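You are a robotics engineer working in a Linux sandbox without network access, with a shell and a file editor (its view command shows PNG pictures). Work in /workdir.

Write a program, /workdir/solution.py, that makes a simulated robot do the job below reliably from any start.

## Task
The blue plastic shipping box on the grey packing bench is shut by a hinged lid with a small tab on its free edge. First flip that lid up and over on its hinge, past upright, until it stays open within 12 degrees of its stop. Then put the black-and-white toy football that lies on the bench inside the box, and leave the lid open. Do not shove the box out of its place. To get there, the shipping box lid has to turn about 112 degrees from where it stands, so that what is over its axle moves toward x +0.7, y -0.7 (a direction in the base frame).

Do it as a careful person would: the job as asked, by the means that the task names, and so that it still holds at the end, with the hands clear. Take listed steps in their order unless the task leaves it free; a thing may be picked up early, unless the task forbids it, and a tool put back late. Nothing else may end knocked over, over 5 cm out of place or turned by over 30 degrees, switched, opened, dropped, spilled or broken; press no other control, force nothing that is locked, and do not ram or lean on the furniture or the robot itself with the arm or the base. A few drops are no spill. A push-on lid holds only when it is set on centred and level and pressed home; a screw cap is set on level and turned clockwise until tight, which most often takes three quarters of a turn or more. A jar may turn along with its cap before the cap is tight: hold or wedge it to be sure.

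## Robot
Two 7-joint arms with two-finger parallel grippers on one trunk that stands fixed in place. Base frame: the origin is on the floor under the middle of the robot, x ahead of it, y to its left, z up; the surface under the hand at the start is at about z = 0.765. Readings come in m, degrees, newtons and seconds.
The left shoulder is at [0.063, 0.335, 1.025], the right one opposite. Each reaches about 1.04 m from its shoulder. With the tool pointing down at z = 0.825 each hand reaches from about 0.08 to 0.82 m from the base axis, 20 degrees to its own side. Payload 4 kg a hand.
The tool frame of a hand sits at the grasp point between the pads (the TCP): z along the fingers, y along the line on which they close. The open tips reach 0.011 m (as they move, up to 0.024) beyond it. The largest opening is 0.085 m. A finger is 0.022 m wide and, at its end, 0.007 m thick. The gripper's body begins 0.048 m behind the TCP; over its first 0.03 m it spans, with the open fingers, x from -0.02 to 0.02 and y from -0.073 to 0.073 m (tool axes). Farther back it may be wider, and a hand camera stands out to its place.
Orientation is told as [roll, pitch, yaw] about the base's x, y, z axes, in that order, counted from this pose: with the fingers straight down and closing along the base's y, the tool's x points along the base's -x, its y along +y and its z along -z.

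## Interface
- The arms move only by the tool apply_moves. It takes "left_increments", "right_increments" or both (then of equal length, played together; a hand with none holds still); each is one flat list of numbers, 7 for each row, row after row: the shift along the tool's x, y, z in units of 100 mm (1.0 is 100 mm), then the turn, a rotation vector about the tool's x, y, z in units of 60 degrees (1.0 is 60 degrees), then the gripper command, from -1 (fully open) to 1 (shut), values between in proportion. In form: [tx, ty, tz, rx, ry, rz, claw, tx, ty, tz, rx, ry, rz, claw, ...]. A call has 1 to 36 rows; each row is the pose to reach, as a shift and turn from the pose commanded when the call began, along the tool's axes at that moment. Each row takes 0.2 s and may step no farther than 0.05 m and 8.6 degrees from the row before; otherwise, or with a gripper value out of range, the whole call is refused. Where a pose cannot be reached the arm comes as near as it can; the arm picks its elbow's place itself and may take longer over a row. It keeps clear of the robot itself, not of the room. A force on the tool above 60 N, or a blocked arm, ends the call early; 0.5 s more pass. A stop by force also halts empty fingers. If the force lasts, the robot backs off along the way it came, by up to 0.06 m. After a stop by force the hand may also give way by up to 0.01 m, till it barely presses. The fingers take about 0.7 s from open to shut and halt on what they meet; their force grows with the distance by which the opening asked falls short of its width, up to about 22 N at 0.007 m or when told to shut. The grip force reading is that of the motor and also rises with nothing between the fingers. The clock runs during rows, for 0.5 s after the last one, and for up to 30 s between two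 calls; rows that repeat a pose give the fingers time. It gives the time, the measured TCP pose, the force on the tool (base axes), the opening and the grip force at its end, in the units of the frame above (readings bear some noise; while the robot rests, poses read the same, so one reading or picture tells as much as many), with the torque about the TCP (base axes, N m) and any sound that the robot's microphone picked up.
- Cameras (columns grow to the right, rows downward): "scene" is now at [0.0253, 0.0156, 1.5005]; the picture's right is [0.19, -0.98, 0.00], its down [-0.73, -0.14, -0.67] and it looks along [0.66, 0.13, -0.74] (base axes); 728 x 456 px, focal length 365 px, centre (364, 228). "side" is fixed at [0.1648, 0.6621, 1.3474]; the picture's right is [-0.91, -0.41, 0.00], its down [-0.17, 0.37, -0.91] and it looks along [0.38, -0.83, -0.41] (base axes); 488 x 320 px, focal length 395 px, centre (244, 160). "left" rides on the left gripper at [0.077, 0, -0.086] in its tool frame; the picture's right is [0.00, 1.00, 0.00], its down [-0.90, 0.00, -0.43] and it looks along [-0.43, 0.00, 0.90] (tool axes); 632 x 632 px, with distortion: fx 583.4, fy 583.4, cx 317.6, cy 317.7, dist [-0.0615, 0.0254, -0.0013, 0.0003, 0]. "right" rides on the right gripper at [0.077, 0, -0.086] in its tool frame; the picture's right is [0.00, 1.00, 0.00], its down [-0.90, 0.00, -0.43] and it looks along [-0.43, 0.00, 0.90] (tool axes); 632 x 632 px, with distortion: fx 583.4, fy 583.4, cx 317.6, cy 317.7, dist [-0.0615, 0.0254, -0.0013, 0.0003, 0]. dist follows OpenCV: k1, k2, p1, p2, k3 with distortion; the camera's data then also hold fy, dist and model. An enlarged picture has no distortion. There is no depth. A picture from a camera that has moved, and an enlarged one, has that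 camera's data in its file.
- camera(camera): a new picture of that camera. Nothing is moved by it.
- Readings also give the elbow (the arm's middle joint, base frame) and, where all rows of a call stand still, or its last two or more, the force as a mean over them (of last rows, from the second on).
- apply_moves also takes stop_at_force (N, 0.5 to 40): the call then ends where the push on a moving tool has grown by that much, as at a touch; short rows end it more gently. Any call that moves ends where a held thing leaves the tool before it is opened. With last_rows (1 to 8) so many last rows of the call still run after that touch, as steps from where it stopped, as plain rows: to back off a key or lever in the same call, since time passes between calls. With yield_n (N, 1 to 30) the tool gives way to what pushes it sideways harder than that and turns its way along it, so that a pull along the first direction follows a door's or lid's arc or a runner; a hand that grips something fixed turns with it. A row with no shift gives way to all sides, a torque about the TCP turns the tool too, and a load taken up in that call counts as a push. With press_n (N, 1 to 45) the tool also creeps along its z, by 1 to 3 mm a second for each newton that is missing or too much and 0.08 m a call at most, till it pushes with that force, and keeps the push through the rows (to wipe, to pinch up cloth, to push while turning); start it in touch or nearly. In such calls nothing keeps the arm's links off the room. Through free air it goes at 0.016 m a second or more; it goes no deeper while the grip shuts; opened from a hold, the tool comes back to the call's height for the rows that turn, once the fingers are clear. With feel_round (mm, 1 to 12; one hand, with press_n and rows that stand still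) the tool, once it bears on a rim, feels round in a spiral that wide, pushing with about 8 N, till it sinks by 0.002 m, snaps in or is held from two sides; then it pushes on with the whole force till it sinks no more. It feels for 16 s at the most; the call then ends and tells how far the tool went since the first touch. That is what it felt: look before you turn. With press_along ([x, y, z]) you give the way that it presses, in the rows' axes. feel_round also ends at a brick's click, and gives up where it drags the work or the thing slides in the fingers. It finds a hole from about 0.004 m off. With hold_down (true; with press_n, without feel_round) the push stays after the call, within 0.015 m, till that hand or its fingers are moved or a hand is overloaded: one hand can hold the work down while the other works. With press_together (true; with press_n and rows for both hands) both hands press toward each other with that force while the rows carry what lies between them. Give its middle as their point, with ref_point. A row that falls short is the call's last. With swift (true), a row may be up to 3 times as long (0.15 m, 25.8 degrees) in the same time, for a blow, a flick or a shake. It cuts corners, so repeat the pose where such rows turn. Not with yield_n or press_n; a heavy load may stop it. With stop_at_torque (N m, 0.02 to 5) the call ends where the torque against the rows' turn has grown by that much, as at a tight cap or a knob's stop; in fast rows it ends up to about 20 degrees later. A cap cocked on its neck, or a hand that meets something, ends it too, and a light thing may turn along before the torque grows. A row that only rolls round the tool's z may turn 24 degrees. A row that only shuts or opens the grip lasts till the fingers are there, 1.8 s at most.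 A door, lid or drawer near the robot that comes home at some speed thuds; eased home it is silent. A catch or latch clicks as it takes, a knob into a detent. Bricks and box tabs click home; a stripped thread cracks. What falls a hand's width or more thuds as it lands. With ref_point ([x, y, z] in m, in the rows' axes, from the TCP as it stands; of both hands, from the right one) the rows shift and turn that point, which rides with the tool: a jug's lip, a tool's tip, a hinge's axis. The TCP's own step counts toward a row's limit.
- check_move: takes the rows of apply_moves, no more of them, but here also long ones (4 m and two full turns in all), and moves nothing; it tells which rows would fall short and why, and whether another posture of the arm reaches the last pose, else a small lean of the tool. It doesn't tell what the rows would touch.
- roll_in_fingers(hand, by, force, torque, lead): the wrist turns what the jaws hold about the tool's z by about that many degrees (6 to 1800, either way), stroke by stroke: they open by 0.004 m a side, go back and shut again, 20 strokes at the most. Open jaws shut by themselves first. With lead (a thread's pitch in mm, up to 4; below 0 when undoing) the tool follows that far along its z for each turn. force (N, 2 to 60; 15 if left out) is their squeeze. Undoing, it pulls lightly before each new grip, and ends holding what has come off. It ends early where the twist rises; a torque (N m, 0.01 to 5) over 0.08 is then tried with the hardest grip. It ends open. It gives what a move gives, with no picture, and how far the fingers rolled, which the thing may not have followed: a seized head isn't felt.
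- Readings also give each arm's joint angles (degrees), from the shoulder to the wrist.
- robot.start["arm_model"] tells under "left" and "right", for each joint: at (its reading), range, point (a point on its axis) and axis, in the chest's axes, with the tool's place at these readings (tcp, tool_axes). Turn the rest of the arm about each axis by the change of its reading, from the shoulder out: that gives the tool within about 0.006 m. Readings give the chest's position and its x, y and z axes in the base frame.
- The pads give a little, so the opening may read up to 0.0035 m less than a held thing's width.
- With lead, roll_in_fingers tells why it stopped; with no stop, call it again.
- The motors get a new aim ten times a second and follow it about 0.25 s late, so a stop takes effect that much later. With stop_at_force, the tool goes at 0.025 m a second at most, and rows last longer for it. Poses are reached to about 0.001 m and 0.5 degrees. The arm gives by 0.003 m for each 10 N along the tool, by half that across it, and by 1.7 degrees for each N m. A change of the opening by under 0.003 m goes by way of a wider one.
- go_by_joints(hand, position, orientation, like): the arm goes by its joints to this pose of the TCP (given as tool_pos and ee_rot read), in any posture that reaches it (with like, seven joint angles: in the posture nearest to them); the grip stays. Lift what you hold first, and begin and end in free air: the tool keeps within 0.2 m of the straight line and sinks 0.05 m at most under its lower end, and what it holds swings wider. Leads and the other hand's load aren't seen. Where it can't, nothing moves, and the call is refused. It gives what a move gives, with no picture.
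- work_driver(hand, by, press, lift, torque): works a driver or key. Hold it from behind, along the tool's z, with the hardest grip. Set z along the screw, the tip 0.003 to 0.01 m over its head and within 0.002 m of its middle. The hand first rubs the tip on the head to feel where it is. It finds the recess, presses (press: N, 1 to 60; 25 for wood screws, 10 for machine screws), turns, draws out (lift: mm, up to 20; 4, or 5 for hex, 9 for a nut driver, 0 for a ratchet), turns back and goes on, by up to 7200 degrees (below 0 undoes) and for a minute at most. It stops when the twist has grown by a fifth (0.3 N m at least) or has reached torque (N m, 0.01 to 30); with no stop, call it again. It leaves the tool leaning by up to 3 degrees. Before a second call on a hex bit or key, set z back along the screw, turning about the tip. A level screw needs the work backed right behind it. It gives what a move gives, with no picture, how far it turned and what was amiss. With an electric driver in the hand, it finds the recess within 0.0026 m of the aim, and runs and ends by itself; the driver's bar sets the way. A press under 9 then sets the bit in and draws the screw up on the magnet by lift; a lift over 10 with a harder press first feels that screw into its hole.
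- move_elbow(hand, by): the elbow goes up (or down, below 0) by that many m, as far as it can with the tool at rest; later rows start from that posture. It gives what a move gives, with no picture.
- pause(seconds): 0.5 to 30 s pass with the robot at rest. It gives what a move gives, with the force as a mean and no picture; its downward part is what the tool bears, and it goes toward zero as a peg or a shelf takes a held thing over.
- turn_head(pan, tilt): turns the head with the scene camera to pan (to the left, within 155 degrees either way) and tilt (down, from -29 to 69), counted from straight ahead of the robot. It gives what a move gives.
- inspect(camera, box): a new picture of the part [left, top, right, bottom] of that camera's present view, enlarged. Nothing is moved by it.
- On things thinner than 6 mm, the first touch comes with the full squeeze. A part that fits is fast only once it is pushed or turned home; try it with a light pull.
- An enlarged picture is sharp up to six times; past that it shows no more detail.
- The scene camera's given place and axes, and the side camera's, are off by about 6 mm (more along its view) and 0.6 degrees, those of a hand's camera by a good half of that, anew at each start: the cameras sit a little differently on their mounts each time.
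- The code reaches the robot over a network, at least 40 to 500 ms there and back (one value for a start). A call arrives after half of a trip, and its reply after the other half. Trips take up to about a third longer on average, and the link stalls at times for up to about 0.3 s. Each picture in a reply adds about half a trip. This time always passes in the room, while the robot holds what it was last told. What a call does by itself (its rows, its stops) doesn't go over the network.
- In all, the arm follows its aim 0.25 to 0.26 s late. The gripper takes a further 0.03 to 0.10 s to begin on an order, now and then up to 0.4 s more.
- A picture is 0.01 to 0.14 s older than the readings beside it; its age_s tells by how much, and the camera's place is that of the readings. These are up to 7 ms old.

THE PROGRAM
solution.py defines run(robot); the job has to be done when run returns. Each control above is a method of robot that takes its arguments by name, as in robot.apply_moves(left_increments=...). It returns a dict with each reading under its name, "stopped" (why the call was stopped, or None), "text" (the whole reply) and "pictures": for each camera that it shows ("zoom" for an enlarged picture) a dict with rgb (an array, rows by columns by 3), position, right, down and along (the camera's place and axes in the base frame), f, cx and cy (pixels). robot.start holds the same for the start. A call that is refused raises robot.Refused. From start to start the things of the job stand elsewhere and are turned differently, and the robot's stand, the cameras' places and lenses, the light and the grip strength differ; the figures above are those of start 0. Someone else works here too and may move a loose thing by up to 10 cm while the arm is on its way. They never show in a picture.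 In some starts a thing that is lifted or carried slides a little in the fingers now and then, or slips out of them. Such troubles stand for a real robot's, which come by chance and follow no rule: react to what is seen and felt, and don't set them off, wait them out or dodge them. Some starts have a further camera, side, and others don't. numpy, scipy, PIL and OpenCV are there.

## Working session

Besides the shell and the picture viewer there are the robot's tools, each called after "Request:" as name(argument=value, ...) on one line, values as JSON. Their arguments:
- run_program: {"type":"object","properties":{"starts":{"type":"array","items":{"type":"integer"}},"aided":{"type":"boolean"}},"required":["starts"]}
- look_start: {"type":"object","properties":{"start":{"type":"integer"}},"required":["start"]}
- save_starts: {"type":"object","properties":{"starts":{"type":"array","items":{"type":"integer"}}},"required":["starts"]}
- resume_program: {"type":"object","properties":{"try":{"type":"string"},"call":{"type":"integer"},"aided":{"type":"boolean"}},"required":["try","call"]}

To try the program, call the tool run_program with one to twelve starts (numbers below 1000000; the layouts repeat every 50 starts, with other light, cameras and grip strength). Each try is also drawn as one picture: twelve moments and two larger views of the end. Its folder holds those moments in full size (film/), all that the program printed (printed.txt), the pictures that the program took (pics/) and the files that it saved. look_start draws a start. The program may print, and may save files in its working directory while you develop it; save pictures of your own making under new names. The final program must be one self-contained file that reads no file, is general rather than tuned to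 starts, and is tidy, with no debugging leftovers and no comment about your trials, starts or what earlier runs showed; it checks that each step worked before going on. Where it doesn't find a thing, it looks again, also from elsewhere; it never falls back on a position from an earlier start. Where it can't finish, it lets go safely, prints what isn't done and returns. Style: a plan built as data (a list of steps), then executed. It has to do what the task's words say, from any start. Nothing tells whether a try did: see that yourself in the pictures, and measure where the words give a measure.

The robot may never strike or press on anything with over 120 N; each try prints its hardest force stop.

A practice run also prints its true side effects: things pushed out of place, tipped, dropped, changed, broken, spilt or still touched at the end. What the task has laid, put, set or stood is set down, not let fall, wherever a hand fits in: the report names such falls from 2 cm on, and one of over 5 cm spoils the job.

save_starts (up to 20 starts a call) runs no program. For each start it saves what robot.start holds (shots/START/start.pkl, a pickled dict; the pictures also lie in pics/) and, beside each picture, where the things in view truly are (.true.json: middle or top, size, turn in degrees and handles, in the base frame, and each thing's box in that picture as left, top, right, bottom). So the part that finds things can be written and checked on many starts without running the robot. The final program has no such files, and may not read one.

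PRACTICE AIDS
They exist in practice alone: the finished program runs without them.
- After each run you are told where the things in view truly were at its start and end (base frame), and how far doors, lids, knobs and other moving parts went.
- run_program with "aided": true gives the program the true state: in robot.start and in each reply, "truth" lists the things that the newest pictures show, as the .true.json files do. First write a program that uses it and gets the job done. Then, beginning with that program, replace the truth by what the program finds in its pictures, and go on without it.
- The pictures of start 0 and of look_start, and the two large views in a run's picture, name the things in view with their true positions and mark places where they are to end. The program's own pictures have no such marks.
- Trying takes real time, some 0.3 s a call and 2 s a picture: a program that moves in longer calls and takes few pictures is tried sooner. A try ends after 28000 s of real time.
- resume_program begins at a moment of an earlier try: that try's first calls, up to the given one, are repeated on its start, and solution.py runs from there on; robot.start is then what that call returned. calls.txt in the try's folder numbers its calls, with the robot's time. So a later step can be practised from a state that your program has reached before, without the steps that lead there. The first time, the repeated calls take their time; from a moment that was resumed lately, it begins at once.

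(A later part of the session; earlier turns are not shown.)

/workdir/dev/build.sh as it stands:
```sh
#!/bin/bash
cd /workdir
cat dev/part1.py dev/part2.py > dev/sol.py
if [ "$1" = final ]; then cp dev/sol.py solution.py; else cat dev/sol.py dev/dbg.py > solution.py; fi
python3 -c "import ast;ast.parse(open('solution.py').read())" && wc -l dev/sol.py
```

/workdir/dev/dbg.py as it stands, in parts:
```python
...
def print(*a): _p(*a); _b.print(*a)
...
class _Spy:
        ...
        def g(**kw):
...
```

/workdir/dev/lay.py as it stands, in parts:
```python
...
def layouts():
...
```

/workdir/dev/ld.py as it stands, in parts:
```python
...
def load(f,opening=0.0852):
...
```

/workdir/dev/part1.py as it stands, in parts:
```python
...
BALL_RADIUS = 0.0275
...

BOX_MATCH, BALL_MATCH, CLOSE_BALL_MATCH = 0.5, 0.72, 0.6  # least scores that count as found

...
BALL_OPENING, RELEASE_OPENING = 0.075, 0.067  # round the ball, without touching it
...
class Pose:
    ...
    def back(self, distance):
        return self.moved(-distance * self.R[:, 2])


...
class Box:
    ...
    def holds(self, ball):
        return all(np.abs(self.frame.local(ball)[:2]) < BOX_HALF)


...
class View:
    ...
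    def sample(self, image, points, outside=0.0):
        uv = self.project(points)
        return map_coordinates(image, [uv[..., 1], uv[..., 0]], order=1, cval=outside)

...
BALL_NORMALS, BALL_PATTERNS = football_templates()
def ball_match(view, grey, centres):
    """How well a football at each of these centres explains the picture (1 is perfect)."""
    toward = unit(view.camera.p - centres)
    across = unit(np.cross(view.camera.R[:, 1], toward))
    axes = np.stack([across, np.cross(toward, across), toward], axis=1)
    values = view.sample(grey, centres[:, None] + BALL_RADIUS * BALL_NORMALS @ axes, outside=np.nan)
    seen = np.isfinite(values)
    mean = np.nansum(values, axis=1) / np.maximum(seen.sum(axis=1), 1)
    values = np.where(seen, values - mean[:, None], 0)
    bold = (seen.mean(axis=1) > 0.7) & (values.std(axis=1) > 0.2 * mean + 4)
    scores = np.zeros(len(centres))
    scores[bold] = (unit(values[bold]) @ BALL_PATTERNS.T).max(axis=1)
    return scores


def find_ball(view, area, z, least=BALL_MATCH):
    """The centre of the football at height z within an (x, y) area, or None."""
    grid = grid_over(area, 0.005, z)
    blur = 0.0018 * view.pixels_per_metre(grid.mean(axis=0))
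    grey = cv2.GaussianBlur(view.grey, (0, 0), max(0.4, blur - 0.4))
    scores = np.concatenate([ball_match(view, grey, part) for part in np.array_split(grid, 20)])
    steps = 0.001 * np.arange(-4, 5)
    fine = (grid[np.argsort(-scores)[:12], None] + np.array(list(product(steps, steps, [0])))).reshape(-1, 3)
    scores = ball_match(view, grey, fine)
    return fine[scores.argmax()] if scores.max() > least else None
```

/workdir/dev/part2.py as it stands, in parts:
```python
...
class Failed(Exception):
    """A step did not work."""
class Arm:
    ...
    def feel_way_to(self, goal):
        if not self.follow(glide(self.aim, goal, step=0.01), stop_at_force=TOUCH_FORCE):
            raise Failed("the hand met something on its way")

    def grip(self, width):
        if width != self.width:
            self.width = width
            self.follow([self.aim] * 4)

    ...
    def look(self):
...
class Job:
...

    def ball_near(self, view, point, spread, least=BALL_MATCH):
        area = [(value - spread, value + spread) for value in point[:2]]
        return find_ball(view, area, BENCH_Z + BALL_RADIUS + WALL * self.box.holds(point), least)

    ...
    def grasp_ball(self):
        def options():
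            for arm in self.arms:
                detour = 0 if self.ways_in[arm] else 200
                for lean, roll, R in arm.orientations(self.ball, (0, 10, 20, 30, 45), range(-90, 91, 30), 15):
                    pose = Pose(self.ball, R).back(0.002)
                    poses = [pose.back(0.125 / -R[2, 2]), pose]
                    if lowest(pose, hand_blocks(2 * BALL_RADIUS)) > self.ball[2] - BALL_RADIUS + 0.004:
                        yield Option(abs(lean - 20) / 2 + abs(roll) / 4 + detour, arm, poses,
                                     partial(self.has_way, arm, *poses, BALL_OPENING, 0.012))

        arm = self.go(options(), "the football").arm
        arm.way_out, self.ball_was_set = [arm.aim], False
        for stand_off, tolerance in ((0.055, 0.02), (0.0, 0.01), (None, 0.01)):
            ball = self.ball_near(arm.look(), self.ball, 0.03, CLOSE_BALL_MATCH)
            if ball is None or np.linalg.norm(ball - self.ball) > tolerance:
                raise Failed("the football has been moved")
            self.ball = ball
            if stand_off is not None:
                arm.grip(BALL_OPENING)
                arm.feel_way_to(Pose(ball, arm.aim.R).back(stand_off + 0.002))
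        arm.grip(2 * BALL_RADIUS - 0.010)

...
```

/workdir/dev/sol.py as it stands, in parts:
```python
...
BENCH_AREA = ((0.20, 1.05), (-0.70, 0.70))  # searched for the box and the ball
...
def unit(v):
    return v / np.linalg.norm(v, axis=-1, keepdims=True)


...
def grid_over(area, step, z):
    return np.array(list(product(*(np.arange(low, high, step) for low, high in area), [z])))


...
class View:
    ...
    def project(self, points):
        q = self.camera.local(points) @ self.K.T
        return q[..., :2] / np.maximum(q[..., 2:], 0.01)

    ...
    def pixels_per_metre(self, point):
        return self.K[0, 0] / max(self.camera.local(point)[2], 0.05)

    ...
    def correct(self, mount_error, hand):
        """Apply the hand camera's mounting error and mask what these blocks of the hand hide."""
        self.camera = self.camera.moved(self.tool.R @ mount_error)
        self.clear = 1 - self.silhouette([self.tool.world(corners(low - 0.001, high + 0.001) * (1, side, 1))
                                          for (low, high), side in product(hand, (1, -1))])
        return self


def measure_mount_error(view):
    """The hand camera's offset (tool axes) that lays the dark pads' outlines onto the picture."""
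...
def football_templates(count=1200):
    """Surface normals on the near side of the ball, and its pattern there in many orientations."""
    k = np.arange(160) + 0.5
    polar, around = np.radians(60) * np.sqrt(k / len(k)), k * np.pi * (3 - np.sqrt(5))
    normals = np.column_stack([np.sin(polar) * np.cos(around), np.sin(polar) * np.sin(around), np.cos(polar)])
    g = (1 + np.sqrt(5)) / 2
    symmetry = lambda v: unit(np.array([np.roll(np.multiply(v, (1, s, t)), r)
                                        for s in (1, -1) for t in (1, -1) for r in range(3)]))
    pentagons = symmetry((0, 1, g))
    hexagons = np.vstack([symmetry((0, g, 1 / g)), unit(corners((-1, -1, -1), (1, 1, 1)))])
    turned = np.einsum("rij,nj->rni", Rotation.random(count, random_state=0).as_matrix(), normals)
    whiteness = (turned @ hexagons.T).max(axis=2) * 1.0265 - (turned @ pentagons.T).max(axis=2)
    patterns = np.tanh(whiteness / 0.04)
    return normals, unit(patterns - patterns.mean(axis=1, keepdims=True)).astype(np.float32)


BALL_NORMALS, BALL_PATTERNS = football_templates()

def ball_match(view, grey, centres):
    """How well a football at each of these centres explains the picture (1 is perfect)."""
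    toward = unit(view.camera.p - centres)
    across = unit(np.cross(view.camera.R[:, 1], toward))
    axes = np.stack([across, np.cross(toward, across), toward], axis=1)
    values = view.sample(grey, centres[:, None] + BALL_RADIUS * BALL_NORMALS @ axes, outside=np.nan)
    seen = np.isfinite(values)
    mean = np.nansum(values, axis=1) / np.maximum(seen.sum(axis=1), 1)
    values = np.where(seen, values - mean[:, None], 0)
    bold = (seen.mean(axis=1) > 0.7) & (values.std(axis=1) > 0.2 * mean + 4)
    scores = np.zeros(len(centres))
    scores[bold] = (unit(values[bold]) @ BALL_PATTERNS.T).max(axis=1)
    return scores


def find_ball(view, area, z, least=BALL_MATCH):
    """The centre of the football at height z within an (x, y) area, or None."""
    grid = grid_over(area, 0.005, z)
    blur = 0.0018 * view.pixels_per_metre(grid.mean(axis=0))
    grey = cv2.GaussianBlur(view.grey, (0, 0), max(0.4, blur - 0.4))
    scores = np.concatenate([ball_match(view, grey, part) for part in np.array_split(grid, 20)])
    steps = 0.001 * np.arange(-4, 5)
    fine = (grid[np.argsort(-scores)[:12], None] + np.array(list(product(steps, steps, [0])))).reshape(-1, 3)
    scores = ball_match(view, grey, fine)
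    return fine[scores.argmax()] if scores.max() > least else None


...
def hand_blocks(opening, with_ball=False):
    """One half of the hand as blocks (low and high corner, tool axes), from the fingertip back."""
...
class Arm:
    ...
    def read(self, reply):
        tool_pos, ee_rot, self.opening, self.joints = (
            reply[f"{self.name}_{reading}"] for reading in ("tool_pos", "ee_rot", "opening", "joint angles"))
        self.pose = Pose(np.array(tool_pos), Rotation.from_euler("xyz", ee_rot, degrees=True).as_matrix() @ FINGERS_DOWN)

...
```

```bash
cd /workdir && grep -n "find the football" -A28 runs/019_start17/log.txt | cut -c1-230 | head -90; ls runs/019_start17 runs/019_start17/pics | head -80
```

```text
70:== find the football t=103.6
71-    #55 t=112.2 left 11 rows -> [0.5763, -0.2668, 1.0147] rpy [0.0, 45.1, 130.3] open 0.0854 grip 0.0 F [-0.5, 0.1, -0.1] J [36, 44, -26, 69, 37, 28, -25]  
72-    went to a place to look from: left cost 8 lean 45 margin 0.103 
73-    #57 camera left TRUE box(0.661,0.084,144.4,lid 109.1) ball [0.653, -0.353, 0.792]
74-   box Box(0.6589,0.0845,-35.3,lid 108.5) ball [ 0.652  -0.352   0.7925] cpu 0.3
75-== grasp the football t=113.3
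76-    #59 t=115.9 left 3 rows -> [0.5711, -0.257, 0.9183] rpy [0.1, 44.9, 130.9] open 0.0854 grip 0.1 F [0.7, -0.2, -0.4] J [41, 47, -14, 78, 41, 13, -34]  
77-    went to the football: left cost 12 lean 45 margin 0.043 
78-    #61 camera left TRUE box(0.661,0.084,144.4,lid 109.1) ball [0.653, -0.353, 0.792]
79-    #62 t=118.9 left 4 rows -> [0.5712, -0.2568, 0.9187] rpy [0.0, 44.9, 130.9] open 0.075 grip 0.1 F [0.0, 0.2, 0.2] J [41, 47, -14, 79, 41, 13, -34]  
80-    #63 t=124.4 left 13 rows -> [0.6303, -0.3189, 0.8307] rpy [0.0, 44.9, 130.9] open 0.075 grip 0.1 F [1.9, -0.6, 0.0] J [41, 65, -18, 57, 43, 17, -30]  
81-    #65 camera left TRUE box(0.661,0.084,144.4,lid 109.1) ball [0.653, -0.353, 0.792]
82-    #66 t=129.5 left 6 rows -> [0.655, -0.3508, 0.7923] rpy [0.0, 44.9, 130.9] open 0.075 grip 0.1 F [0.8, 1.2, 0.6] J [42, 75, -23, 42, 42, 23, -23]  
83-    #68 camera left TRUE box(0.661,0.084,144.4,lid 109.1) ball [0.653, -0.353, 0.792]
84-   box Box(0.6589,0.0845,-35.3,lid 108.5) ball [ 0.653  -0.354   0.7925] cpu 0.6
85-Could not grasp the football: the football has been moved.
86-    #69 t=133.4 left 9 rows -> [0.5725, -0.2541, 0.9176] rpy [0.0, 44.9, 130.9] open 0.075 grip 0.1 F [-0.2, 0.4, 0.8] J [41, 47, -14, 79, 41, 12, -34]  
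87-    #70 t=135.0 left 4 rows -> [0.5725, -0.2542, 0.9179] rpy [0.0, 44.9, 130.9] open 0.085 grip 0.0 F [0.1, -0.4, 0.3] J [41, 47, -14, 79, 41, 13, -34]  
88:== find the football t=135.0
89-    #72 t=136.4 left 3 rows -> [0.5818, -0.2656, 1.0141] rpy [0.0, 44.7, 130.9] open 0.085 grip 0.1 F [0.3, -0.4, -0.7] J [35, 44, -28, 68, 38, 30, -25]  
90-    went to a place to look from: left cost 8 lean 45 margin 0.103 
91-    #74 camera left TRUE box(0.661,0.084,144.4,lid 109.1) ball [0.653, -0.353, 0.792]
92-   box Box(0.6589,0.0845,-35.3,lid 108.5) ball [ 0.653  -0.354   0.7925] cpu 0.3
93-== grasp the football t=137.5
94-    #76 t=139.4 left 3 rows -> [0.5749, -0.2553, 0.9164] rpy [0.0, 44.9, 130.9] open 0.085 grip 0.0 F [-0.4, -0.5, -0.3] J [40, 48, -15, 78, 43, 13, -35]  
95-    went to the football: left cost 12 lean 45 margin 0.041 
96-    #78 camera left TRUE box(0.661,0.084,144.4,lid 109.1) ball [0.653, -0.353, 0.792]
97-    #79 t=142.3 left 4 rows -> [0.5753, -0.2552, 0.9169] rpy [0.0, 44.9, 130.9] open 0.0751 grip 0.1 F [0.4, 0.1, 0.6] J [40, 48, -15, 78, 43, 13, -35]  
98-    #80 t=147.8 left 13 rows -> [0.6293, -0.3196, 0.8308] rpy [0.1, 44.9, 130.9] open 0.0751 grip 0.1 F [-0.1, 0.1, -0.2] J [41, 65, -18, 57, 42, 17, -29]  
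99-    #82 camera left TRUE box(0.661,0.084,144.4,lid 109.1) ball [0.653, -0.353, 0.792]
100-    #83 t=151.9 left 6 rows -> [0.6549, -0.351, 0.7919] rpy [0.1, 44.9, 130.9] open 0.0751 grip 0.1 F [-0.2, 0.5, 0.7] J [42, 75, -23, 42, 41, 23, -22]  
101-    #85 camera left TRUE box(0.661,0.084,144.4,lid 109.1) ball [0.653, -0.353, 0.792]
102-   box Box(0.6589,0.0845,-35.3,lid 108.5) ball [ 0.653  -0.354   0.7925] cpu 0.5
103-Could not grasp the football: the football has been moved.
104-    #86 t=155.7 left 9 rows -> [0.5731, -0.2557, 0.9159] rpy [0.0, 44.9, 130.9] open 0.0751 grip 0.1 F [-0.8, 0.1, -0.4] J [40, 47, -15, 79, 43, 13, -36]  
105-    #87 t=157.3 left 4 rows -> [0.5733, -0.2562, 0.9166] rpy [0.0, 44.9, 130.9] open 0.0853 grip 0.0 F [-0.4, 0.5, 0.9] J [40, 47, -15, 78, 43, 13, -36]  
106:== find the football t=157.3
107-    #89 t=159.4 left 3 rows -> [0.5814, -0.2654, 1.014] rpy [0.0, 45.0, 130.9] open 0.0853 grip 0.1 F [-0.4, 1.1, -1.3] J [35, 44, -27, 68, 38, 29, -25]  
108-    went to a place to look from: left cost 8 lean 45 margin 0.103 
109-    #91 camera left TRUE box(0.661,0.084,144.4,lid 109.1) ball [0.653, -0.353, 0.792]
110-   box Box(0.6589,0.0845,-35.3,lid 108.5) ball [ 0.653  -0.354   0.7925] cpu 0.3
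111-== grasp the football t=160.6
112-    #93 t=162.5 left 3 rows -> [0.5738, -0.2592, 0.918] rpy [0.0, 45.1, 130.8] open 0.0853 grip 0.0 F [-0.3, -0.5, 1.0] J [40, 48, -16, 78, 45, 13, -37]  
113-    went to the football: left cost 12 lean 45 margin 0.041 
114-    #95 camera left TRUE box(0.661,0.084,144.4,lid 109.1) ball [0.653, -0.353, 0.792]
115-    #96 t=165.4 left 4 rows -> [0.5738, -0.258, 0.9161] rpy [0.0, 44.9, 130.9] open 0.0752 grip 0.0 F [0.0, 0.0, 0.7] J [40, 48, -16, 78, 45, 13, -37]  
116-    #97 t=171.6 left 13 rows -> [0.6299, -0.3205, 0.8311] rpy [0.0, 44.9, 130.8] open 0.0752 grip 0.0 F [0.0, 0.1, -0.3] J [41, 65, -19, 57, 44, 18, -30]  
117-    #99 camera left TRUE box(0.661,0.084,144.4,lid 109.1) ball [0.653, -0.353, 0.792]
118-    #100 t=176.0 left 6 rows -> [0.655, -0.3513, 0.7911] rpy [0.0, 44.9, 130.8] open 0.0752 grip 0.1 F [-0.3, -1.2, -0.1] J [42, 75, -24, 42, 43, 23, -23]  
119-    #102 camera left TRUE box(0.661,0.084,144.4,lid 109.1) ball [0.653, -0.353, 0.792]
120-   box Box(0.6589,0.0845,-35.3,lid 108.5) ball [ 0.653  -0.354   0.7925] cpu 0.5
121-Could not grasp the football: the football has been moved.
122-    #103 t=179.7 left 9 rows -> [0.5729, -0.2563, 0.9172] rpy [-0.1, 44.9, 130.8] open 0.0752 grip 0.0 F [-0.7, 1.2, 0.2] J [40, 47, -16, 78, 45, 13, -37]  
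123-    #104 t=181.3 left 4 rows -> [0.5731, -0.2569, 0.918] rpy [0.0, 45.0, 130.8] open 0.085 grip 0.0 F [-0.4, -0.9, 0.1] J [40, 47, -16, 78, 45, 14, -37]  
124:== find the football t=181.3
125-    #106 t=182.7 left 3 rows -> [0.5813, -0.2652, 1.0145] rpy [-0.1, 44.8, 130.9] open 0.085 grip 0.0 F [0.1, -0.1, -0.8] J [35, 44, -28, 68, 39, 30, -26]  
126-    went to a place to look from: left cost 8 lean 45 margin 0.103 
127-    #108 camera left TRUE box(0.661,0.084,144.4,lid 109.1) ball [0.653, -0.353, 0.792]
128-   box Box(0.6589,0.0845,-35.3,lid 108.5) ball [ 0.653  -0.354   0.7925] cpu 0.2
129-== grasp the football t=183.8
130-    #110 t=185.7 left 3 rows -> [0.5728, -0.256, 0.9164] rpy [0.0, 44.9, 130.8] open 0.085 grip 0.1 F [0.6, 0.3, -1.0] J [40, 47, -15, 79, 44, 13, -36]  
131-    went to the football: left cost 12 lean 45 margin 0.041 
132-    #112 camera left TRUE box(0.661,0.084,144.4,lid 109.1) ball [0.653, -0.353, 0.792]
133-    #113 t=188.7 left 4 rows -> [0.5732, -0.2562, 0.917] rpy [0.0, 45.0, 130.8] open 0.0753 grip 0.1 F [-0.6, 0.0, 1.2] J [40, 47, -15, 79, 44, 13, -36]  
134-    #114 t=194.2 left 13 rows -> [0.6305, -0.3202, 0.8312] rpy [0.0, 45.0, 130.9] open 0.0753 grip 0.0 F [0.6, 0.8, -1.0] J [41, 65, -19, 57, 43, 17, -30]  
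135-    #116 camera left TRUE box(0.661,0.084,144.4,lid 109.1) ball [0.653, -0.353, 0.792]
136-    #117 t=198.4 left 6 rows -> [0.6542, -0.3507, 0.7919] rpy [0.0, 44.9, 130.9] open 0.0753 grip 0.0 F [-0.6, 0.8, -0.9] J [41, 75, -24, 42, 44, 23, -24]  
137-    #119 camera left TRUE box(0.661,0.084,144.4,lid 109.1) ball [0.653, -0.353, 0.792]
138-   box Box(0.6589,0.0845,-35.3,lid 108.5) ball [ 0.653  -0.354   0.7925] cpu 0.5
139-Could not grasp the football: the football has been moved.
140-    #120 t=202.1 left 9 rows -> [0.5734, -0.2575, 0.9175] rpy [-0.1, 45.0, 130.8] open 0.0753 grip 0.0 F [0.3, 0.8, 0.5] J [40, 48, -15, 78, 44, 13, -36]  
141-    #121 t=203.7 left 4 rows -> [0.5739, -0.2577, 0.9176] rpy [0.0, 45.0, 130.8] open 0.0851 grip 0.1 F [-0.3, -0.6, -0.3] J [40, 48, -16, 78, 44, 13, -36]  
142:== find the football t=203.7
143-    #123 t=205.1 left 3 rows -> [0.5827, -0.2659, 1.0142] rpy [-0.1, 44.8, 130.9] open 0.0851 grip 0.1 F [0.1, -1.4, -1.5] J [34, 45, -30, 68, 41, 30, -27]  
144-    went to a place to look from: left cost 8 lean 45 margin 0.103 
145-    #125 camera left TRUE box(0.661,0.084,144.4,lid 109.1) ball [0.653, -0.353, 0.792]
146-   box Box(0.6589,0.0845,-35.3,lid 108.5) ball [ 0.653  -0.354   0.7925] cpu 0.4
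147-== grasp the football t=206.2
148-    #127 t=208.3 left 3 rows -> [0.5729, -0.256, 0.9166] rpy [0.0, 45.0, 130.8] open 0.0851 grip 0.0 F [0.0, -0.5, -1.1] J [40, 47, -16, 79, 46, 13, -38]  
149-    went to the football: left cost 12 lean 45 margin 0.041 
150-    #129 camera left TRUE box(0.661,0.084,144.4,lid 109.1) ball [0.653, -0.353, 0.792]
151-    #130 t=211.3 left 4 rows -> [0.5733, -0.256, 0.9169] rpy [0.0, 45.0, 130.8] open 0.0751 grip 0.1 F [-0.2, 0.4, -0.2] J [40, 48, -16, 78, 46, 13, -38]  
152-    #131 t=216.7 left 13 rows -> [0.6301, -0.3193, 0.8297] rpy [0.0, 45.0, 130.9] open 0.0751 grip 0.1 F [0.5, 0.5, 0.6] J [41, 65, -19, 57, 45, 17, -31]  
153-    #133 camera left TRUE box(0.661,0.084,144.4,lid 109.1) ball [0.653, -0.353, 0.792]
154-    #134 t=220.8 left 6 rows -> [0.6542, -0.3511, 0.7915] rpy [0.0, 45.0, 130.9] open 0.0751 grip 0.0 F [-0.1, 0.2, 0.5] J [42, 75, -24, 42, 44, 23, -24]  
155-    #136 camera left TRUE box(0.661,0.084,144.4,lid 109.1) ball [0.653, -0.353, 0.792]
156-   box Box(0.6589,0.0845,-35.3,lid 108.5) ball [ 0.653  -0.354   0.7925] cpu 0.6
157-Could not grasp the football: the football has been moved.
158-    #137 t=224.5 left 9 rows -> [0.5735, -0.2549, 0.9155] rpy [-0.1, 45.0, 130.8] open 0.0751 grip 0.0 F [0.5, 0.1, -0.3] J [40, 48, -16, 79, 47, 13, -39]  
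159-    #138 t=226.1 left 4 rows -> [0.5739, -0.2563, 0.9153] rpy [-0.1, 45.0, 130.8] open 0.0853 grip 0.1 F [0.1, -0.4, -0.2] J [40, 48, -16, 78, 47, 13, -39]  
runs/019_start17:
calls.txt
cam004.pkl
cam008.pkl
cam012.pkl
cam015.pkl
cam020.pkl
cam024.pkl
cam027.pkl
cam030.pkl
cam041.pkl
cam053.pkl
cam057.pkl
cam061.pkl
cam065.pkl
cam068.pkl
cam074.pkl
cam078.pkl
cam082.pkl
cam085.pkl
cam091.pkl
cam095.pkl
cam099.pkl
cam102.pkl
cam108.pkl
cam112.pkl
cam116.pkl
cam119.pkl
cam125.pkl
cam129.pkl
cam133.pkl
cam136.pkl
cam142.pkl
cam146.pkl
cam150.pkl
cam153.pkl
film
film.png
log.txt
pics
printed.txt
solution.py

runs/019_start17/pics:
000_left.json
000_left.png
000_right.json
000_right.png
000_scene.json
000_scene.png
000_side.json
000_side.png
006_scene.json
006_scene.png
011_left.json
011_left.png
016_left.json
016_left.png
020_left.json
020_left.png
026_left.json
026_left.png
031_left.json
031_left.png
035_left.json
035_left.png
038_left.json
038_left.png
053_left.json
053_left.png
069_left.json
069_left.png
074_left.json
074_left.png
079_left.json
079_left.png
084_left.json
084_left.png
087_left.json
087_left.png
```

```bash
cd /workdir && cat dev/ld.py dev/t16.py dev/mont.py
```

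```text
import sys; sys.path.insert(0,'/workdir/dev')
from sol import *
import pickle, glob
def load(f,opening=0.0852):
    d=pickle.load(open(f,'rb')); (name,pic),=d['pictures'].items()
    if name=='scene': v=View(pic)
    else:
        C=np.column_stack([pic[k] for k in('right','down','along')])
        a=unit(np.array([-0.43,0,0.903])); M=np.column_stack([[0,1,0],np.cross(a,[0,1,0]),a])
        R=Rotation.from_matrix(C@M.T).as_matrix()
        v=View(pic,d.get('tool') and Pose(*d['tool']) or Pose(pic['position']-R@CAMERA_PLACE,R),d.get('opening',opening))
    T={x['name']:x for x in d.get('truth',[])}; tb=None
    if 'shipping box lid' in T and 'shipping box' in T:
        l=T['shipping box lid']; c=np.array(T['shipping box']['centre']); f=unit((c-l['pivot'])*[1,1,0]); ax=np.array(l['axis'],float); f2=np.cross(UP,ax); f2*=np.sign(f2@f)
        tb=Box(c[0],c[1],heading(f2)-90,l['now'])
    return v,tb,T
from ld import *
import sol, inspect
src=inspect.getsource(sol.football_templates)
data=[]
for run in sorted(glob.glob('../runs/015_*'))+['../runs/013_start8']:
  E={}
  for f in sorted(glob.glob(run+'/cam*.pkl'))[:22]:
    v,tb,T=load(f)
    if 'toy football' not in T: continue
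    c=np.array(T['toy football']['centre']); c[2]+=0.0005; d=np.linalg.norm(v.camera.p-c)
    if c[2]>0.8: continue
    if v.tool is not None:
        name=list(pickle.load(open(f,'rb'))['pictures'])[0]
        if name not in E: E[name]=measure_mount_error(v)[0]
        v.correct(E[name],hand_blocks(v.opening)[:-4])
        u=v.project(c)
        if d>0.45 or np.abs(u-316).max()>(260 if d<0.2 else 150): continue
    elif '004' not in f: continue
    data.append((v,c,d))
print(len(data))
for cap in (50,57,63,70):
    ns={}; exec(src.replace('radians(70)',f'radians({cap})'),vars(sol),ns); sol.BALL_NORMALS,sol.BALL_PATTERNS=ns['football_templates']()
    out={}
    for v,c,d in data:
        k='scene' if v.tool is None else 'far' if d>0.3 else 'mid' if d>0.19 else 'near' if d>0.135 else 'in'
        steps=0.001*np.arange(-8,9)*(2 if k=='scene' else 1); g=c+np.array(list(product(steps,steps,[0])))
        grey=cv2.GaussianBlur(v.grey,(0,0),max(0.4,0.0018*v.pixels_per_metre(c)-0.4))
        s=ball_match(v,grey,g); false=0
        if k in('scene','far'):
            G=grid_over(BENCH_AREA,0.005,c[2]); G=G[np.linalg.norm(G-c,axis=1)>0.05]; false=ball_match(v,grey,G).max()
        out.setdefault(k,[]).append((s.max(),false,1000*np.linalg.norm(g[s.argmax()]-c)))
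    print(cap,*[f"| {k} n{len(a)} min {np.min(a,0)[0]:.2f} med {np.median(a,0)[0]:.2f} false {np.max(a,0)[1]:.2f} err {np.mean(a,0)[2]:.1f}/{np.max(a,0)[2]:.0f}" for k,a in out.items()])
import sys, cv2, numpy as np
def montage(files, cols, out, scale=1.0, labels=None):
    ims=[cv2.imread(f) if isinstance(f,str) else f for f in files]
    ims=[cv2.resize(i,None,fx=scale,fy=scale,interpolation=cv2.INTER_AREA) for i in ims]
    h=max(i.shape[0] for i in ims); w=max(i.shape[1] for i in ims)
    rows=(len(ims)+cols-1)//cols
    M=np.zeros((rows*h,cols*w,3),np.uint8)
    for k,i in enumerate(ims):
        r,c=divmod(k,cols); M[r*h:r*h+i.shape[0],c*w:c*w+i.shape[1]]=i
        if labels: cv2.putText(M,str(labels[k]),(c*w+4,r*h+18),0,0.6,(0,0,255),2)
    cv2.imwrite(out,M)
if __name__=='__main__':
    out,cols,scale=sys.argv[1],int(sys.argv[2]),float(sys.argv[3])
    montage(sys.argv[4:],cols,out,scale,[f.replace('shots/','').replace('/pics/000','')[-24:] for f in sys.argv[4:]])
```

```bash
cd /workdir && python3 dev/mont.py m1.png 3 0.6 runs/019_start17/pics/074_left.png runs/019_start17/pics/084_left.png runs/019_start17/pics/087_left.png
```

```text
(no output)
```

View /workdir/m1.png

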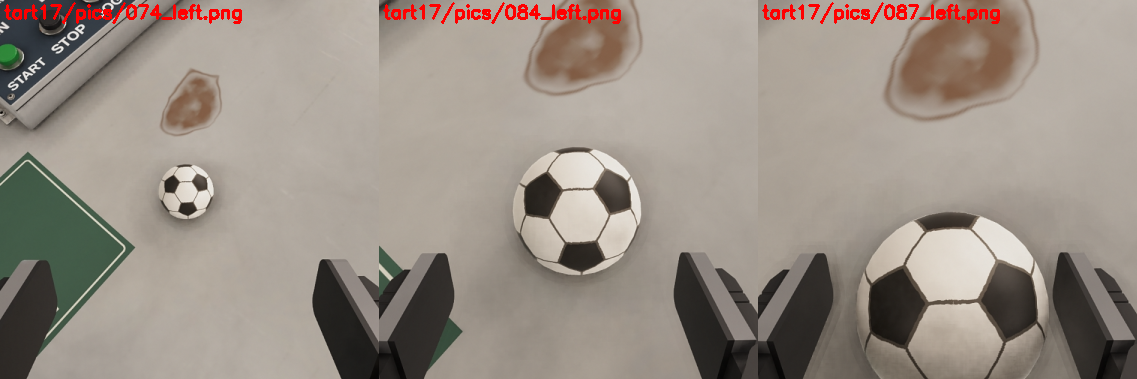

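```bash
cd /workdir/dev && cat > t18.py <<'EOF'
from ld import *
import sol
res=[]
for run in sorted(glob.glob('../runs/019_*'))+sorted(glob.glob('../runs/015_*'))+['../runs/013_start8']:
  E={}; out=[]
  for f in sorted(glob.glob(run+'/cam*.pkl'))[:22]:
    v,tb,T=load(f)
    if 'toy football' not in T or v.tool is None: continue
    c=np.array(T['toy football']['centre']); c[2]+=0.0005; d=np.linalg.norm(v.camera.p-c)
    name=list(pickle.load(open(f,'rb'))['pictures'])[0]
    if name not in E: E[name]=measure_mount_error(v)[0]
    if c[2]>0.8: continue
    v.correct(E[name],hand_blocks(v.opening)[:-4])
    u=v.project(c)
    if d>0.3 or np.abs(u-316).max()>300: continue
    steps=0.001*np.arange(-8,9); g=c+np.array(list(product(steps,steps,[0])))
    grey=cv2.GaussianBlur(v.grey,(0,0),max(0.4,0.0018*v.pixels_per_metre(c)-0.4))
    s=ball_match(v,grey,g)
    coarse=find_ball(v,[(x-0.03,x+0.03) for x in c[:2]],c[2],0.6)
    out.append(f"d{d:.2f} {s.max():.2f} e{1000*np.linalg.norm(g[s.argmax()]-c):.0f} {'NONE' if coarse is None else round(1000*np.linalg.norm(coarse-c))}")
  print(run[8:],' | '.join(out))
EOF
python3 t18.py
```

```text
019_start17 d0.27 0.92 e2 2 | d0.16 0.92 e1 1 | d0.11 0.71 e2 18 | d0.27 0.93 e1 1 | d0.16 0.92 e1 1 | d0.11 0.71 e1 18 | d0.27 0.92 e1 1 | d0.16 0.92 e1 1 | d0.11 0.71 e1 18
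019_start18 d0.23 0.97 e0 0 | d0.16 0.94 e1 1 | d0.12 0.83 e2 2
019_start19 d0.24 0.96 e2 2 | d0.16 0.94 e2 2 | d0.12 0.88 e1 1
019_start20 d0.23 0.90 e1 1 | d0.16 0.86 e1 1 | d0.12 0.72 e5 5
019_start21 d0.27 0.88 e4 4 | d0.16 0.88 e3 3 | d0.11 0.76 e2 2
019_start22 d0.24 0.96 e1 1 | d0.16 0.92 e1 1 | d0.12 0.80 e2 2
019_start23 d0.23 0.91 e3 3 | d0.16 0.89 e1 1 | d0.11 0.79 e1 1
019_start24 d0.23 0.97 e1 1 | d0.16 0.96 e1 1 | d0.12 0.90 e1 1
019_start25 d0.23 0.94 e1 1 | d0.16 0.92 e2 2 | d0.12 0.87 e1 1
019_start26 d0.23 0.92 e3 3 | d0.16 0.90 e3 3 | d0.11 0.83 e2 2
019_start28 d0.23 0.90 e1 1 | d0.16 0.83 e0 0 | d0.12 0.69 e1 1
019_start29 d0.28 0.31 e7 NONE | d0.23 0.97 e2 2 | d0.16 0.95 e0 0 | d0.12 0.89 e1 1
015_start1 d0.23 0.96 e0 0 | d0.16 0.94 e1 1 | d0.12 0.87 e1 1
015_start11 
015_start12 d0.23 0.91 e3 3 | d0.16 0.90 e1 1 | d0.11 0.85 e0 0
015_start14 d0.23 0.95 e2 2 | d0.16 0.91 e1 1 | d0.12 0.82 e4 4
015_start15 d0.23 0.93 e4 4 | d0.16 0.89 e4 4 | d0.11 0.80 e2 2
015_start16 d0.25 0.94 e2 2 | d0.17 0.92 e3 3 | d0.12 0.82 e1 1
015_start2 d0.23 0.96 e3 3 | d0.16 0.92 e2 2 | d0.12 0.87 e3 3
015_start3 d0.23 0.90 e4 4 | d0.16 0.87 e3 3 | d0.11 0.78 e2 2 | d0.23 0.90 e3 3 | d0.16 0.86 e2 2 | d0.12 0.78 e2 2 | d0.23 0.91 e3 3 | d0.16 0.90 e2 2 | d0.12 0.76 e4 4
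015_start5 d0.27 0.91 e3 3 | d0.16 0.90 e4 4 | d0.11 0.78 e3 3
015_start6 d0.24 0.91 e2 2 | d0.16 0.86 e3 3 | d0.12 0.77 e1 1
015_start7 d0.23 0.94 e1 1 | d0.16 0.93 e1 1 | d0.12 0.90 e0 0
015_start9 d0.23 0.94 e3 3 | d0.16 0.92 e3 3 | d0.12 0.83 e1 1
013_start8 d0.23 0.95 e1 1 | d0.16 0.93 e1 1 | d0.12 0.82 e2 2 | d0.23 0.94 e3 3 | d0.16 0.94 e1 1 | d0.12 0.84 e2 2 | d0.23 0.95 e3 3 | d0.16 0.93 e1 1 | d0.12 0.82 e2 2 | d0.23 0.94 e1 1 | d0.16 0.93 e2 2
```

```bash
cd /workdir/dev && python3 - <<'EOF'
s=open('part1.py').read()
old=s[s.index("    patterns = np.tanh(whiteness / 0.04)"):s.index("BALL_NORMALS, BALL_PATTERNS")]
new='''    return normals, np.tanh(whiteness / 0.04).T.astype(np.float32)


'''
s=s.replace(old,new)
old=s[s.index("    seen = np.isfinite(values)\n    mean"):s.index("def find_ball")]
new='''    seen = np.isfinite(values)
    count = np.maximum(seen.sum(axis=1, keepdims=True), 1)
    mean = np.nansum(values, axis=1, keepdims=True) / count
    values = np.where(seen, values - mean, 0).astype(np.float32)
    bold = (seen.mean(axis=1) > 0.65) & (values.std(axis=1) > 0.2 * mean[:, 0] + 4)
    seen = seen[bold].astype(np.float32)
    spread = seen @ BALL_PATTERNS ** 2 - (seen @ BALL_PATTERNS) ** 2 / count[bold]
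    scores = np.zeros(len(centres))
    scores[bold] = (unit(values[bold]) @ BALL_PATTERNS / np.sqrt(spread.clip(min=1))).max(axis=1)
    return scores


'''
s=s.replace(old,new)
open('part1.py','w').write(s)
EOF
./build.sh; cat > t18.py <<'EOF'
from ld import *
import sol,time
res={}
for run in sorted(glob.glob('../runs/019_*'))+sorted(glob.glob('../runs/015_*'))+['../runs/013_start8']:
  E={}; out=[]
  for f in sorted(glob.glob(run+'/cam*.pkl'))[:22]:
    v,tb,T=load(f)
    if 'toy football' not in T: continue
    c=np.array(T['toy football']['centre']); c[2]+=0.0005; d=np.linalg.norm(v.camera.p-c)
    name=list(pickle.load(open(f,'rb'))['pictures'])[0]
    if c[2]>0.8: continue
    if v.tool is not None:
        if name not in E: E[name]=measure_mount_error(v)[0]
        v.correct(E[name],hand_blocks(v.opening)[:-4])
        u=v.project(c)
        if d>0.45 or np.abs(u-316).max()>(300 if d<0.2 else 150): continue
    elif '004' not in f: continue
    k='scene' if v.tool is None else 'far' if d>0.3 else 'mid' if d>0.19 else 'near' if d>0.135 else 'in'
    steps=0.001*np.arange(-8,9)*(2 if k=='scene' else 1); g=c+np.array(list(product(steps,steps,[0])))
    grey=cv2.GaussianBlur(v.grey,(0,0),max(0.4,0.0018*v.pixels_per_metre(c)-0.4))
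    s=ball_match(v,grey,g)
    G=grid_over(BENCH_AREA if k in('scene','far') else [(x-0.04,x+0.04) for x in c[:2]],0.005 if k in('scene','far') else 0.002,c[2]); G=G[np.linalg.norm(G-c,axis=1)>(0.05 if k in ('scene','far') else 0.012)]
    t=time.process_time(); false=ball_match(v,grey,G).max(); t=time.process_time()-t
    res.setdefault(k,[]).append((s.max(),false,1000*np.linalg.norm(g[s.argmax()]-c),s.max()-false,t))
for k,a in res.items():
    a=np.array(a); print(k,len(a),'true',np.round(np.sort(a[:,0])[:4],2),'med',np.median(a[:,0]).round(2),'false',np.round(np.sort(a[:,1])[-4:],2),'err',a[:,2].mean().round(1),a[:,2].max().round(1),'margin',np.sort(a[:,3])[:3].round(2),'t',a[:,4].max().round(2))
EOF
python3 t18.py
```

```text
1029 dev/sol.py
scene 25 true [0.8  0.9  0.91 0.92] med 0.94 false [0.61 0.62 0.62 0.63] err 9.5 16.5 margin [0.26 0.28 0.3 ] t 2.59
far 52 true [0.85 0.85 0.87 0.87] med 0.92 false [0.64 0.65 0.65 0.65] err 2.5 6.4 margin [0.21 0.23 0.23] t 2.13
mid 31 true [0.88 0.9  0.9  0.9 ] med 0.94 false [0.83 0.83 0.83 0.83] err 2.1 4.1 margin [0.09 0.11 0.11] t 0.19
near 31 true [0.83 0.86 0.86 0.86] med 0.92 false [0.79 0.79 0.8  0.82] err 1.8 4.0 margin [0.1  0.11 0.12] t 0.18
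in 30 true [0.69 0.76 0.77 0.77] med 0.83 false [0.83 0.84 0.84 0.85] err 2.1 4.1 margin [-0.  0.  0.] t 0.19
```

```bash
cd /workdir && cat runs/015_start3/printed.txt | head; grep -n "==\|went to\|Could" runs/015_start3/log.txt | cut -c1-150 | tail -32; grep -h "STOP\|SOUND" runs/019_*/log.txt | cut -c1-40,150-330 | sort | uniq -c | sort -rn | head -20
```

```text
Could not take hold of the tab: the box has been moved.
Could not grasp the football: the football has been moved.
Could not grasp the football: the football has been moved.
Done: the lid is open and the football lies in the box.
27:== take hold of the tab t=41.7
29:    went to the tab: left cost 2 lean 0 margin 0.069 TabHold(tilt=0, rise=0, skew=0, camera_side=-1, end=86.0)
41:== raise the lid t=57.8
48:== see the lid stand t=75.6
50:    went to a place to look from: left cost 0 lean 15 margin 0.054 
53:== push the lid to its stop t=77.7
55:    went to the raised lid: left cost 0 lean 0 margin 0.074 
63:== see the lid stay open t=98.7
65:    went to a place to look from: left cost 0 lean 15 margin 0.053 
68:== find a way into the box t=101.0
70:== find the football t=101.0
72:    went to a place to look from: left cost 0 lean 15 margin 0.045 
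75:== grasp the football t=107.7
77:    went to the football: left cost 5 lean 10 margin 0.053 
85:Could not grasp the football: the football has been moved.
88:== find the football t=127.2
90:    went to a place to look from: left cost 0 lean 15 margin 0.045 
93:== grasp the football t=130.1
95:    went to the football: left cost 5 lean 10 margin 0.052 
103:Could not grasp the football: the football has been moved.
106:== find the football t=149.4
108:    went to a place to look from: left cost 0 lean 15 margin 0.044 
111:== grasp the football t=151.8
113:    went to the football: left cost 5 lean 10 margin 0.050 
122:== carry the football to the box t=168.9
125:    went to a place for the football: left cost 2 lean 0 margin 0.083 
129:== set the football down t=175.9
138:== see the lid still open t=192.6
140:    went to a place to look from: left cost 0 lean 15 margin 0.054 
143:== see the football lie inside t=195.6
145:    went to a place to look from: left cost 0 lean 15 margin 0.051 
148:== take the hands away t=198.9
      3       STOP stopped in row 11 (left hand)r along as the tool got 
      2       STOP stopped in row 9 (left hand): along as the tool got 
      2       STOP stopped in row 8 (left hand): along as the tool got 
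```

```bash
cd /workdir/dev && python3 - <<'EOF'
s=open('part1.py').read()
s=s.replace('''    return normals, np.tanh(whiteness / 0.04).T.astype(np.float32)
''','''    patterns = np.tanh(whiteness / 0.04)
    return normals, unit(patterns - patterns.mean(axis=1, keepdims=True)).astype(np.float32)
''')
old=s[s.index("    values = view.sample(grey, centres"):s.index("def find_ball")]
new='''    values = view.sample(grey, centres[:, None] + BALL_RADIUS * BALL_NORMALS @ axes, outside=np.nan)
    mean = values.mean(axis=1)
    bold = values.std(axis=1) > 0.2 * mean + 4
    scores = np.zeros(len(centres))
    scores[bold] = (unit(values - mean[:, None] + 1e-6)[bold] @ BALL_PATTERNS.T).max(axis=1)
    return scores


'''
new=new.replace("unit(values - mean[:, None] + 1e-6)[bold]","unit(values[bold] - mean[bold, None])")
s=s.replace(old,new)
s=s.replace("def find_ball(view, area, z, least=BALL_MATCH):","def find_ball(view, area, z):").replace("scores.max() > least else","scores.max() > BALL_MATCH else")
s=s.replace("BOX_MATCH, BALL_MATCH, CLOSE_BALL_MATCH = 0.5, 0.72, 0.6 ","BOX_MATCH, BALL_MATCH = 0.5, 0.72 ")
open('part1.py','w').write(s)
s=open('part2.py').read()
s=s.replace("def ball_near(self, view, point, spread, least=BALL_MATCH):","def ball_near(self, view, point, spread):").replace("WALL * self.box.holds(point), least)","WALL * self.box.holds(point))")
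old=s[s.index("        for stand_off, tolerance in ((0.055, 0.02)"):s.index("        arm.grip(2 * BALL_RADIUS - 0.010)")]
new='''        for stand_off, tolerance in ((0.055, 0.02), (0.0, 0.012)):
            ball = self.ball_near(arm.look(), self.ball, 0.03)
            if ball is None or np.linalg.norm(ball - self.ball) > tolerance:
                raise Failed("the football is not where it was")
            self.ball = ball
            arm.grip(BALL_OPENING)
            arm.feel_way_to(Pose(ball, arm.aim.R).back(stand_off + 0.002))
'''
s=s.replace(old,new)
open('part2.py','w').write(s)
EOF
./build.sh; sed -i 's/d>0.45 or/d>0.45 or d<0.135 or/' t18.py; python3 t18.py
```

```text
1024 dev/sol.py
scene 25 true [0.8  0.9  0.91 0.92] med 0.94 false [0.61 0.62 0.62 0.63] err 9.5 16.5 margin [0.26 0.28 0.3 ] t 1.65
far 52 true [0.85 0.85 0.87 0.87] med 0.92 false [0.62 0.62 0.62 0.63] err 2.5 6.4 margin [0.29 0.29 0.29] t 1.89
mid 31 true [0.88 0.9  0.9  0.9 ] med 0.94 false [0.83 0.83 0.83 0.83] err 2.1 4.1 margin [0.09 0.11 0.11] t 0.13
near 31 true [0.83 0.86 0.86 0.86] med 0.92 false [0.79 0.79 0.8  0.82] err 1.8 4.0 margin [0.1  0.11 0.12] t 0.15
```

```bash
cd /workdir/dev && cat mc.py fake.py; cat lay.py | head -30
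```

```text
import os; os.environ['OMP_NUM_THREADS']=os.environ['OPENBLAS_NUM_THREADS']='1'
from t8 import *
from multiprocessing import Pool
Ls=layouts()
def one(a):
    s,h=a; L=Ls[s]; c=L['c']+0.085*level(h); box=Box(c[0],c[1],heading(L['f'])-90,0); ball=np.append(L['ball'][:2],0.7925)
    j=job_for(box,ball); a=first(j,j.take_tab)
    j=job_for(replace(box,lid=86),ball); b=first(j,j.push_lid) if a and a.detail.end<100 else True
    j=job_for(replace(box,lid=112),ball); d=placing(j)
    fall=min([o.poses[1].back(-0.002).p[2]-0.7965 for o in d if o],default=None)
    return s,h,box,a and a.detail,bool(b),fall
if __name__=='__main__':
    far=[4,8,13]
    print(far)
    R=Pool(os.cpu_count()).map(one,list(product(far,range(0,360,45))))
    bad=0
    for s,h,box,a,b,fall in R:
        if not(a and b and fall is not None) or a.skew or a.tilt<-45 or fall>0.005: print(s,h,f'({box.x:.3f},{box.y:.3f},{wrap(box.yaw):.0f})',a and tuple(a.__dict__.values()),b,fall and round(fall,3))
        bad+=not(a and b and fall is not None)
    print(bad,'of',len(Ls)*8)
import sys; sys.path.insert(0,'/workdir/dev')
from sol import *
import pickle
class Fake:
    class Refused(Exception): pass
    def __init__(s):
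        s.start={}
        for h,sd in (('left',1),('right',-1)):
            s.start.update({h+'_tool_pos':[0.30,0.66*sd,1.12],h+'_ee_rot':[0,0,-126*sd],h+'_opening':0.085,h+'_joint angles':[0]*7})
    def check_move(s,**k): return {}
def job_for(box,ball):
    j=Job(Fake()); j.box=box; j.ball=ball
    for a in j.arms: a.parked=True
    return j
import pickle, json, glob, numpy as np, os
def layouts():
    out={}
    for s in sorted(int(x) for x in os.listdir('/workdir/shots')):
        T={}
        for f in glob.glob(f'/workdir/shots/{s}/pics/*.true.json'):
            for t in json.load(open(f))['things']: T[t['name']]=t
        c=np.array(T['shipping box']['centre']); l=T['shipping box lid']
        f=(np.array(l['handles'][0])-l['pivot'])*[1,1,0]; f/=np.linalg.norm(f)
        out[s]=dict(c=c,f=f,ball=np.array(T['toy football']['centre']))
    return out
```

```bash
cd /workdir/dev && cat t8.py; python3 - <<'EOF'
from lay import *
for s,L in layouts().items():
    d=L['ball']-L['c']; f=L['f']; a=np.array([f[1],-f[0],0])
    print(s,np.round(L['c'][:2],2),np.round(L['ball'][:2],2),'ball in box axes',round(d@a,2),round(d@f,2),'dist',round(np.hypot(*d[:2]),2))
EOF
```

```text
from fake import *
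from lay import layouts
import time
class Got(Exception): pass
def first(j,fn):
    def go(options,purpose):
        o=next(j.ranked(options),None); raise Got(o)
    j.go=go
    try: fn()
    except Got as g: return g.args[0]
def placing(j):
    try: j.plan_placing()
    except Failed: pass
    return [(j.ways_in[a] or [None])[0] for a in j.arms]
def desc(o):
    if o is None: return 'NONE'.ljust(18)
    l,_=lean_and_yaw(o.poses[0].R)
    return f"{o.arm.name[0]} l{np.linalg.norm(l):2.0f} m{1000*min(map(o.arm.reach_margin,o.poses)):3.0f} c{o.cost:3.0f}".ljust(18)
def test(box,ball):
    t=time.time(); j=job_for(box,ball); a=first(j,j.take_tab)
    j=job_for(replace(box,lid=88),ball); b=first(j,j.push_lid)
    j=job_for(replace(box,lid=112),ball); d=placing(j); c=first(j,j.grasp_ball)
    return a,b,c,d,time.time()-t
def line(s,box,ball):
    a,b,c,d,t=test(box,ball)
    print(f'{s:2d}',desc(a),str(tuple(a.detail.__dict__.values())).ljust(22) if a else ' '*22,desc(b),desc(c),desc(d[0]),desc(d[1]),f'{t:.1f}s')
if __name__=='__main__':
  for s,L in layouts().items():
    line(s,Box(L['c'][0],L['c'][1],heading(L['f'])-90,0),np.append(L['ball'][:2],0.7925))
  line(8,Box(0.925,0.156,28.6,0),np.append(layouts()[8]['ball'][:2],0.7925))
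0 [0.55 0.06] [ 0.75 -0.03] ball in box axes 0.08 -0.21 dist 0.22
1 [0.47 0.19] [ 0.54 -0.06] ball in box axes 0.12 0.23 dist 0.26
2 [0.64 0.09] [ 0.45 -0.32] ball in box axes 0.15 0.42 dist 0.45
3 [0.59 0.4 ] [0.37 0.06] ball in box axes -0.37 -0.15 dist 0.4
4 [ 0.81 -0.02] [ 0.46 -0.18] ball in box axes 0.18 -0.34 dist 0.38
5 [0.58 0.12] [ 0.79 -0.16] ball in box axes -0.09 0.33 dist 0.34
6 [0.52 0.16] [ 0.79 -0.07] ball in box axes -0.25 0.25 dist 0.35
7 [0.5  0.08] [ 0.69 -0.38] ball in box axes -0.48 0.14 dist 0.5
8 [0.85 0.13] [ 0.39 -0.23] ball in box axes -0.55 -0.21 dist 0.59
9 [0.7  0.23] [0.59 0.02] ball in box axes -0.22 -0.07 dist 0.23
10 [ 0.59 -0.03] [ 0.76 -0.16] ball in box axes -0.1 -0.19 dist 0.22
11 [ 0.41 -0.09] [ 0.68 -0.28] ball in box axes -0.18 -0.28 dist 0.33
12 [0.66 0.14] [0.46 0.27] ball in box axes 0.11 -0.21 dist 0.24
13 [0.72 0.18] [ 0.55 -0.26] ball in box axes 0.23 0.41 dist 0.47
14 [0.72 0.09] [ 0.55 -0.15] ball in box axes -0.26 0.15 dist 0.3
15 [0.59 0.04] [ 0.52 -0.43] ball in box axes 0.05 0.47 dist 0.47
16 [0.66 0.06] [ 0.52 -0.32] ball in box axes -0.4 0.02 dist 0.4
17 [0.64 0.16] [ 0.65 -0.35] ball in box axes 0.32 -0.4 dist 0.52
18 [0.54 0.42] [ 0.69 -0.  ] ball in box axes 0.1 0.44 dist 0.45
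19 [0.64 0.11] [ 0.5  -0.09] ball in box axes 0.22 0.1 dist 0.24
20 [0.65 0.07] [0.48 0.18] ball in box axes -0.17 -0.1 dist 0.2
21 [0.75 0.24] [ 0.75 -0.2 ] ball in box axes 0.4 0.18 dist 0.44
22 [0.46 0.04] [ 0.52 -0.29] ball in box axes -0.18 -0.28 dist 0.33
23 [0.57 0.18] [ 0.43 -0.16] ball in box axes -0.15 0.34 dist 0.37
24 [ 0.61 -0.07] [ 0.56 -0.36] ball in box axes -0.29 -0.01 dist 0.29
25 [0.57 0.07] [ 0.69 -0.13] ball in box axes -0.18 0.15 dist 0.23
26 [0.52 0.34] [ 0.51 -0.02] ball in box axes -0.12 0.35 dist 0.37
27 [ 0.64 -0.08] [ 0.62 -0.31] ball in box axes 0.18 0.15 dist 0.23
28 [0.5 0.3] [ 0.69 -0.05] ball in box axes 0.37 -0.15 dist 0.4
29 [0.65 0.32] [0.71 0.08] ball in box axes 0.11 0.22 dist 0.24
```

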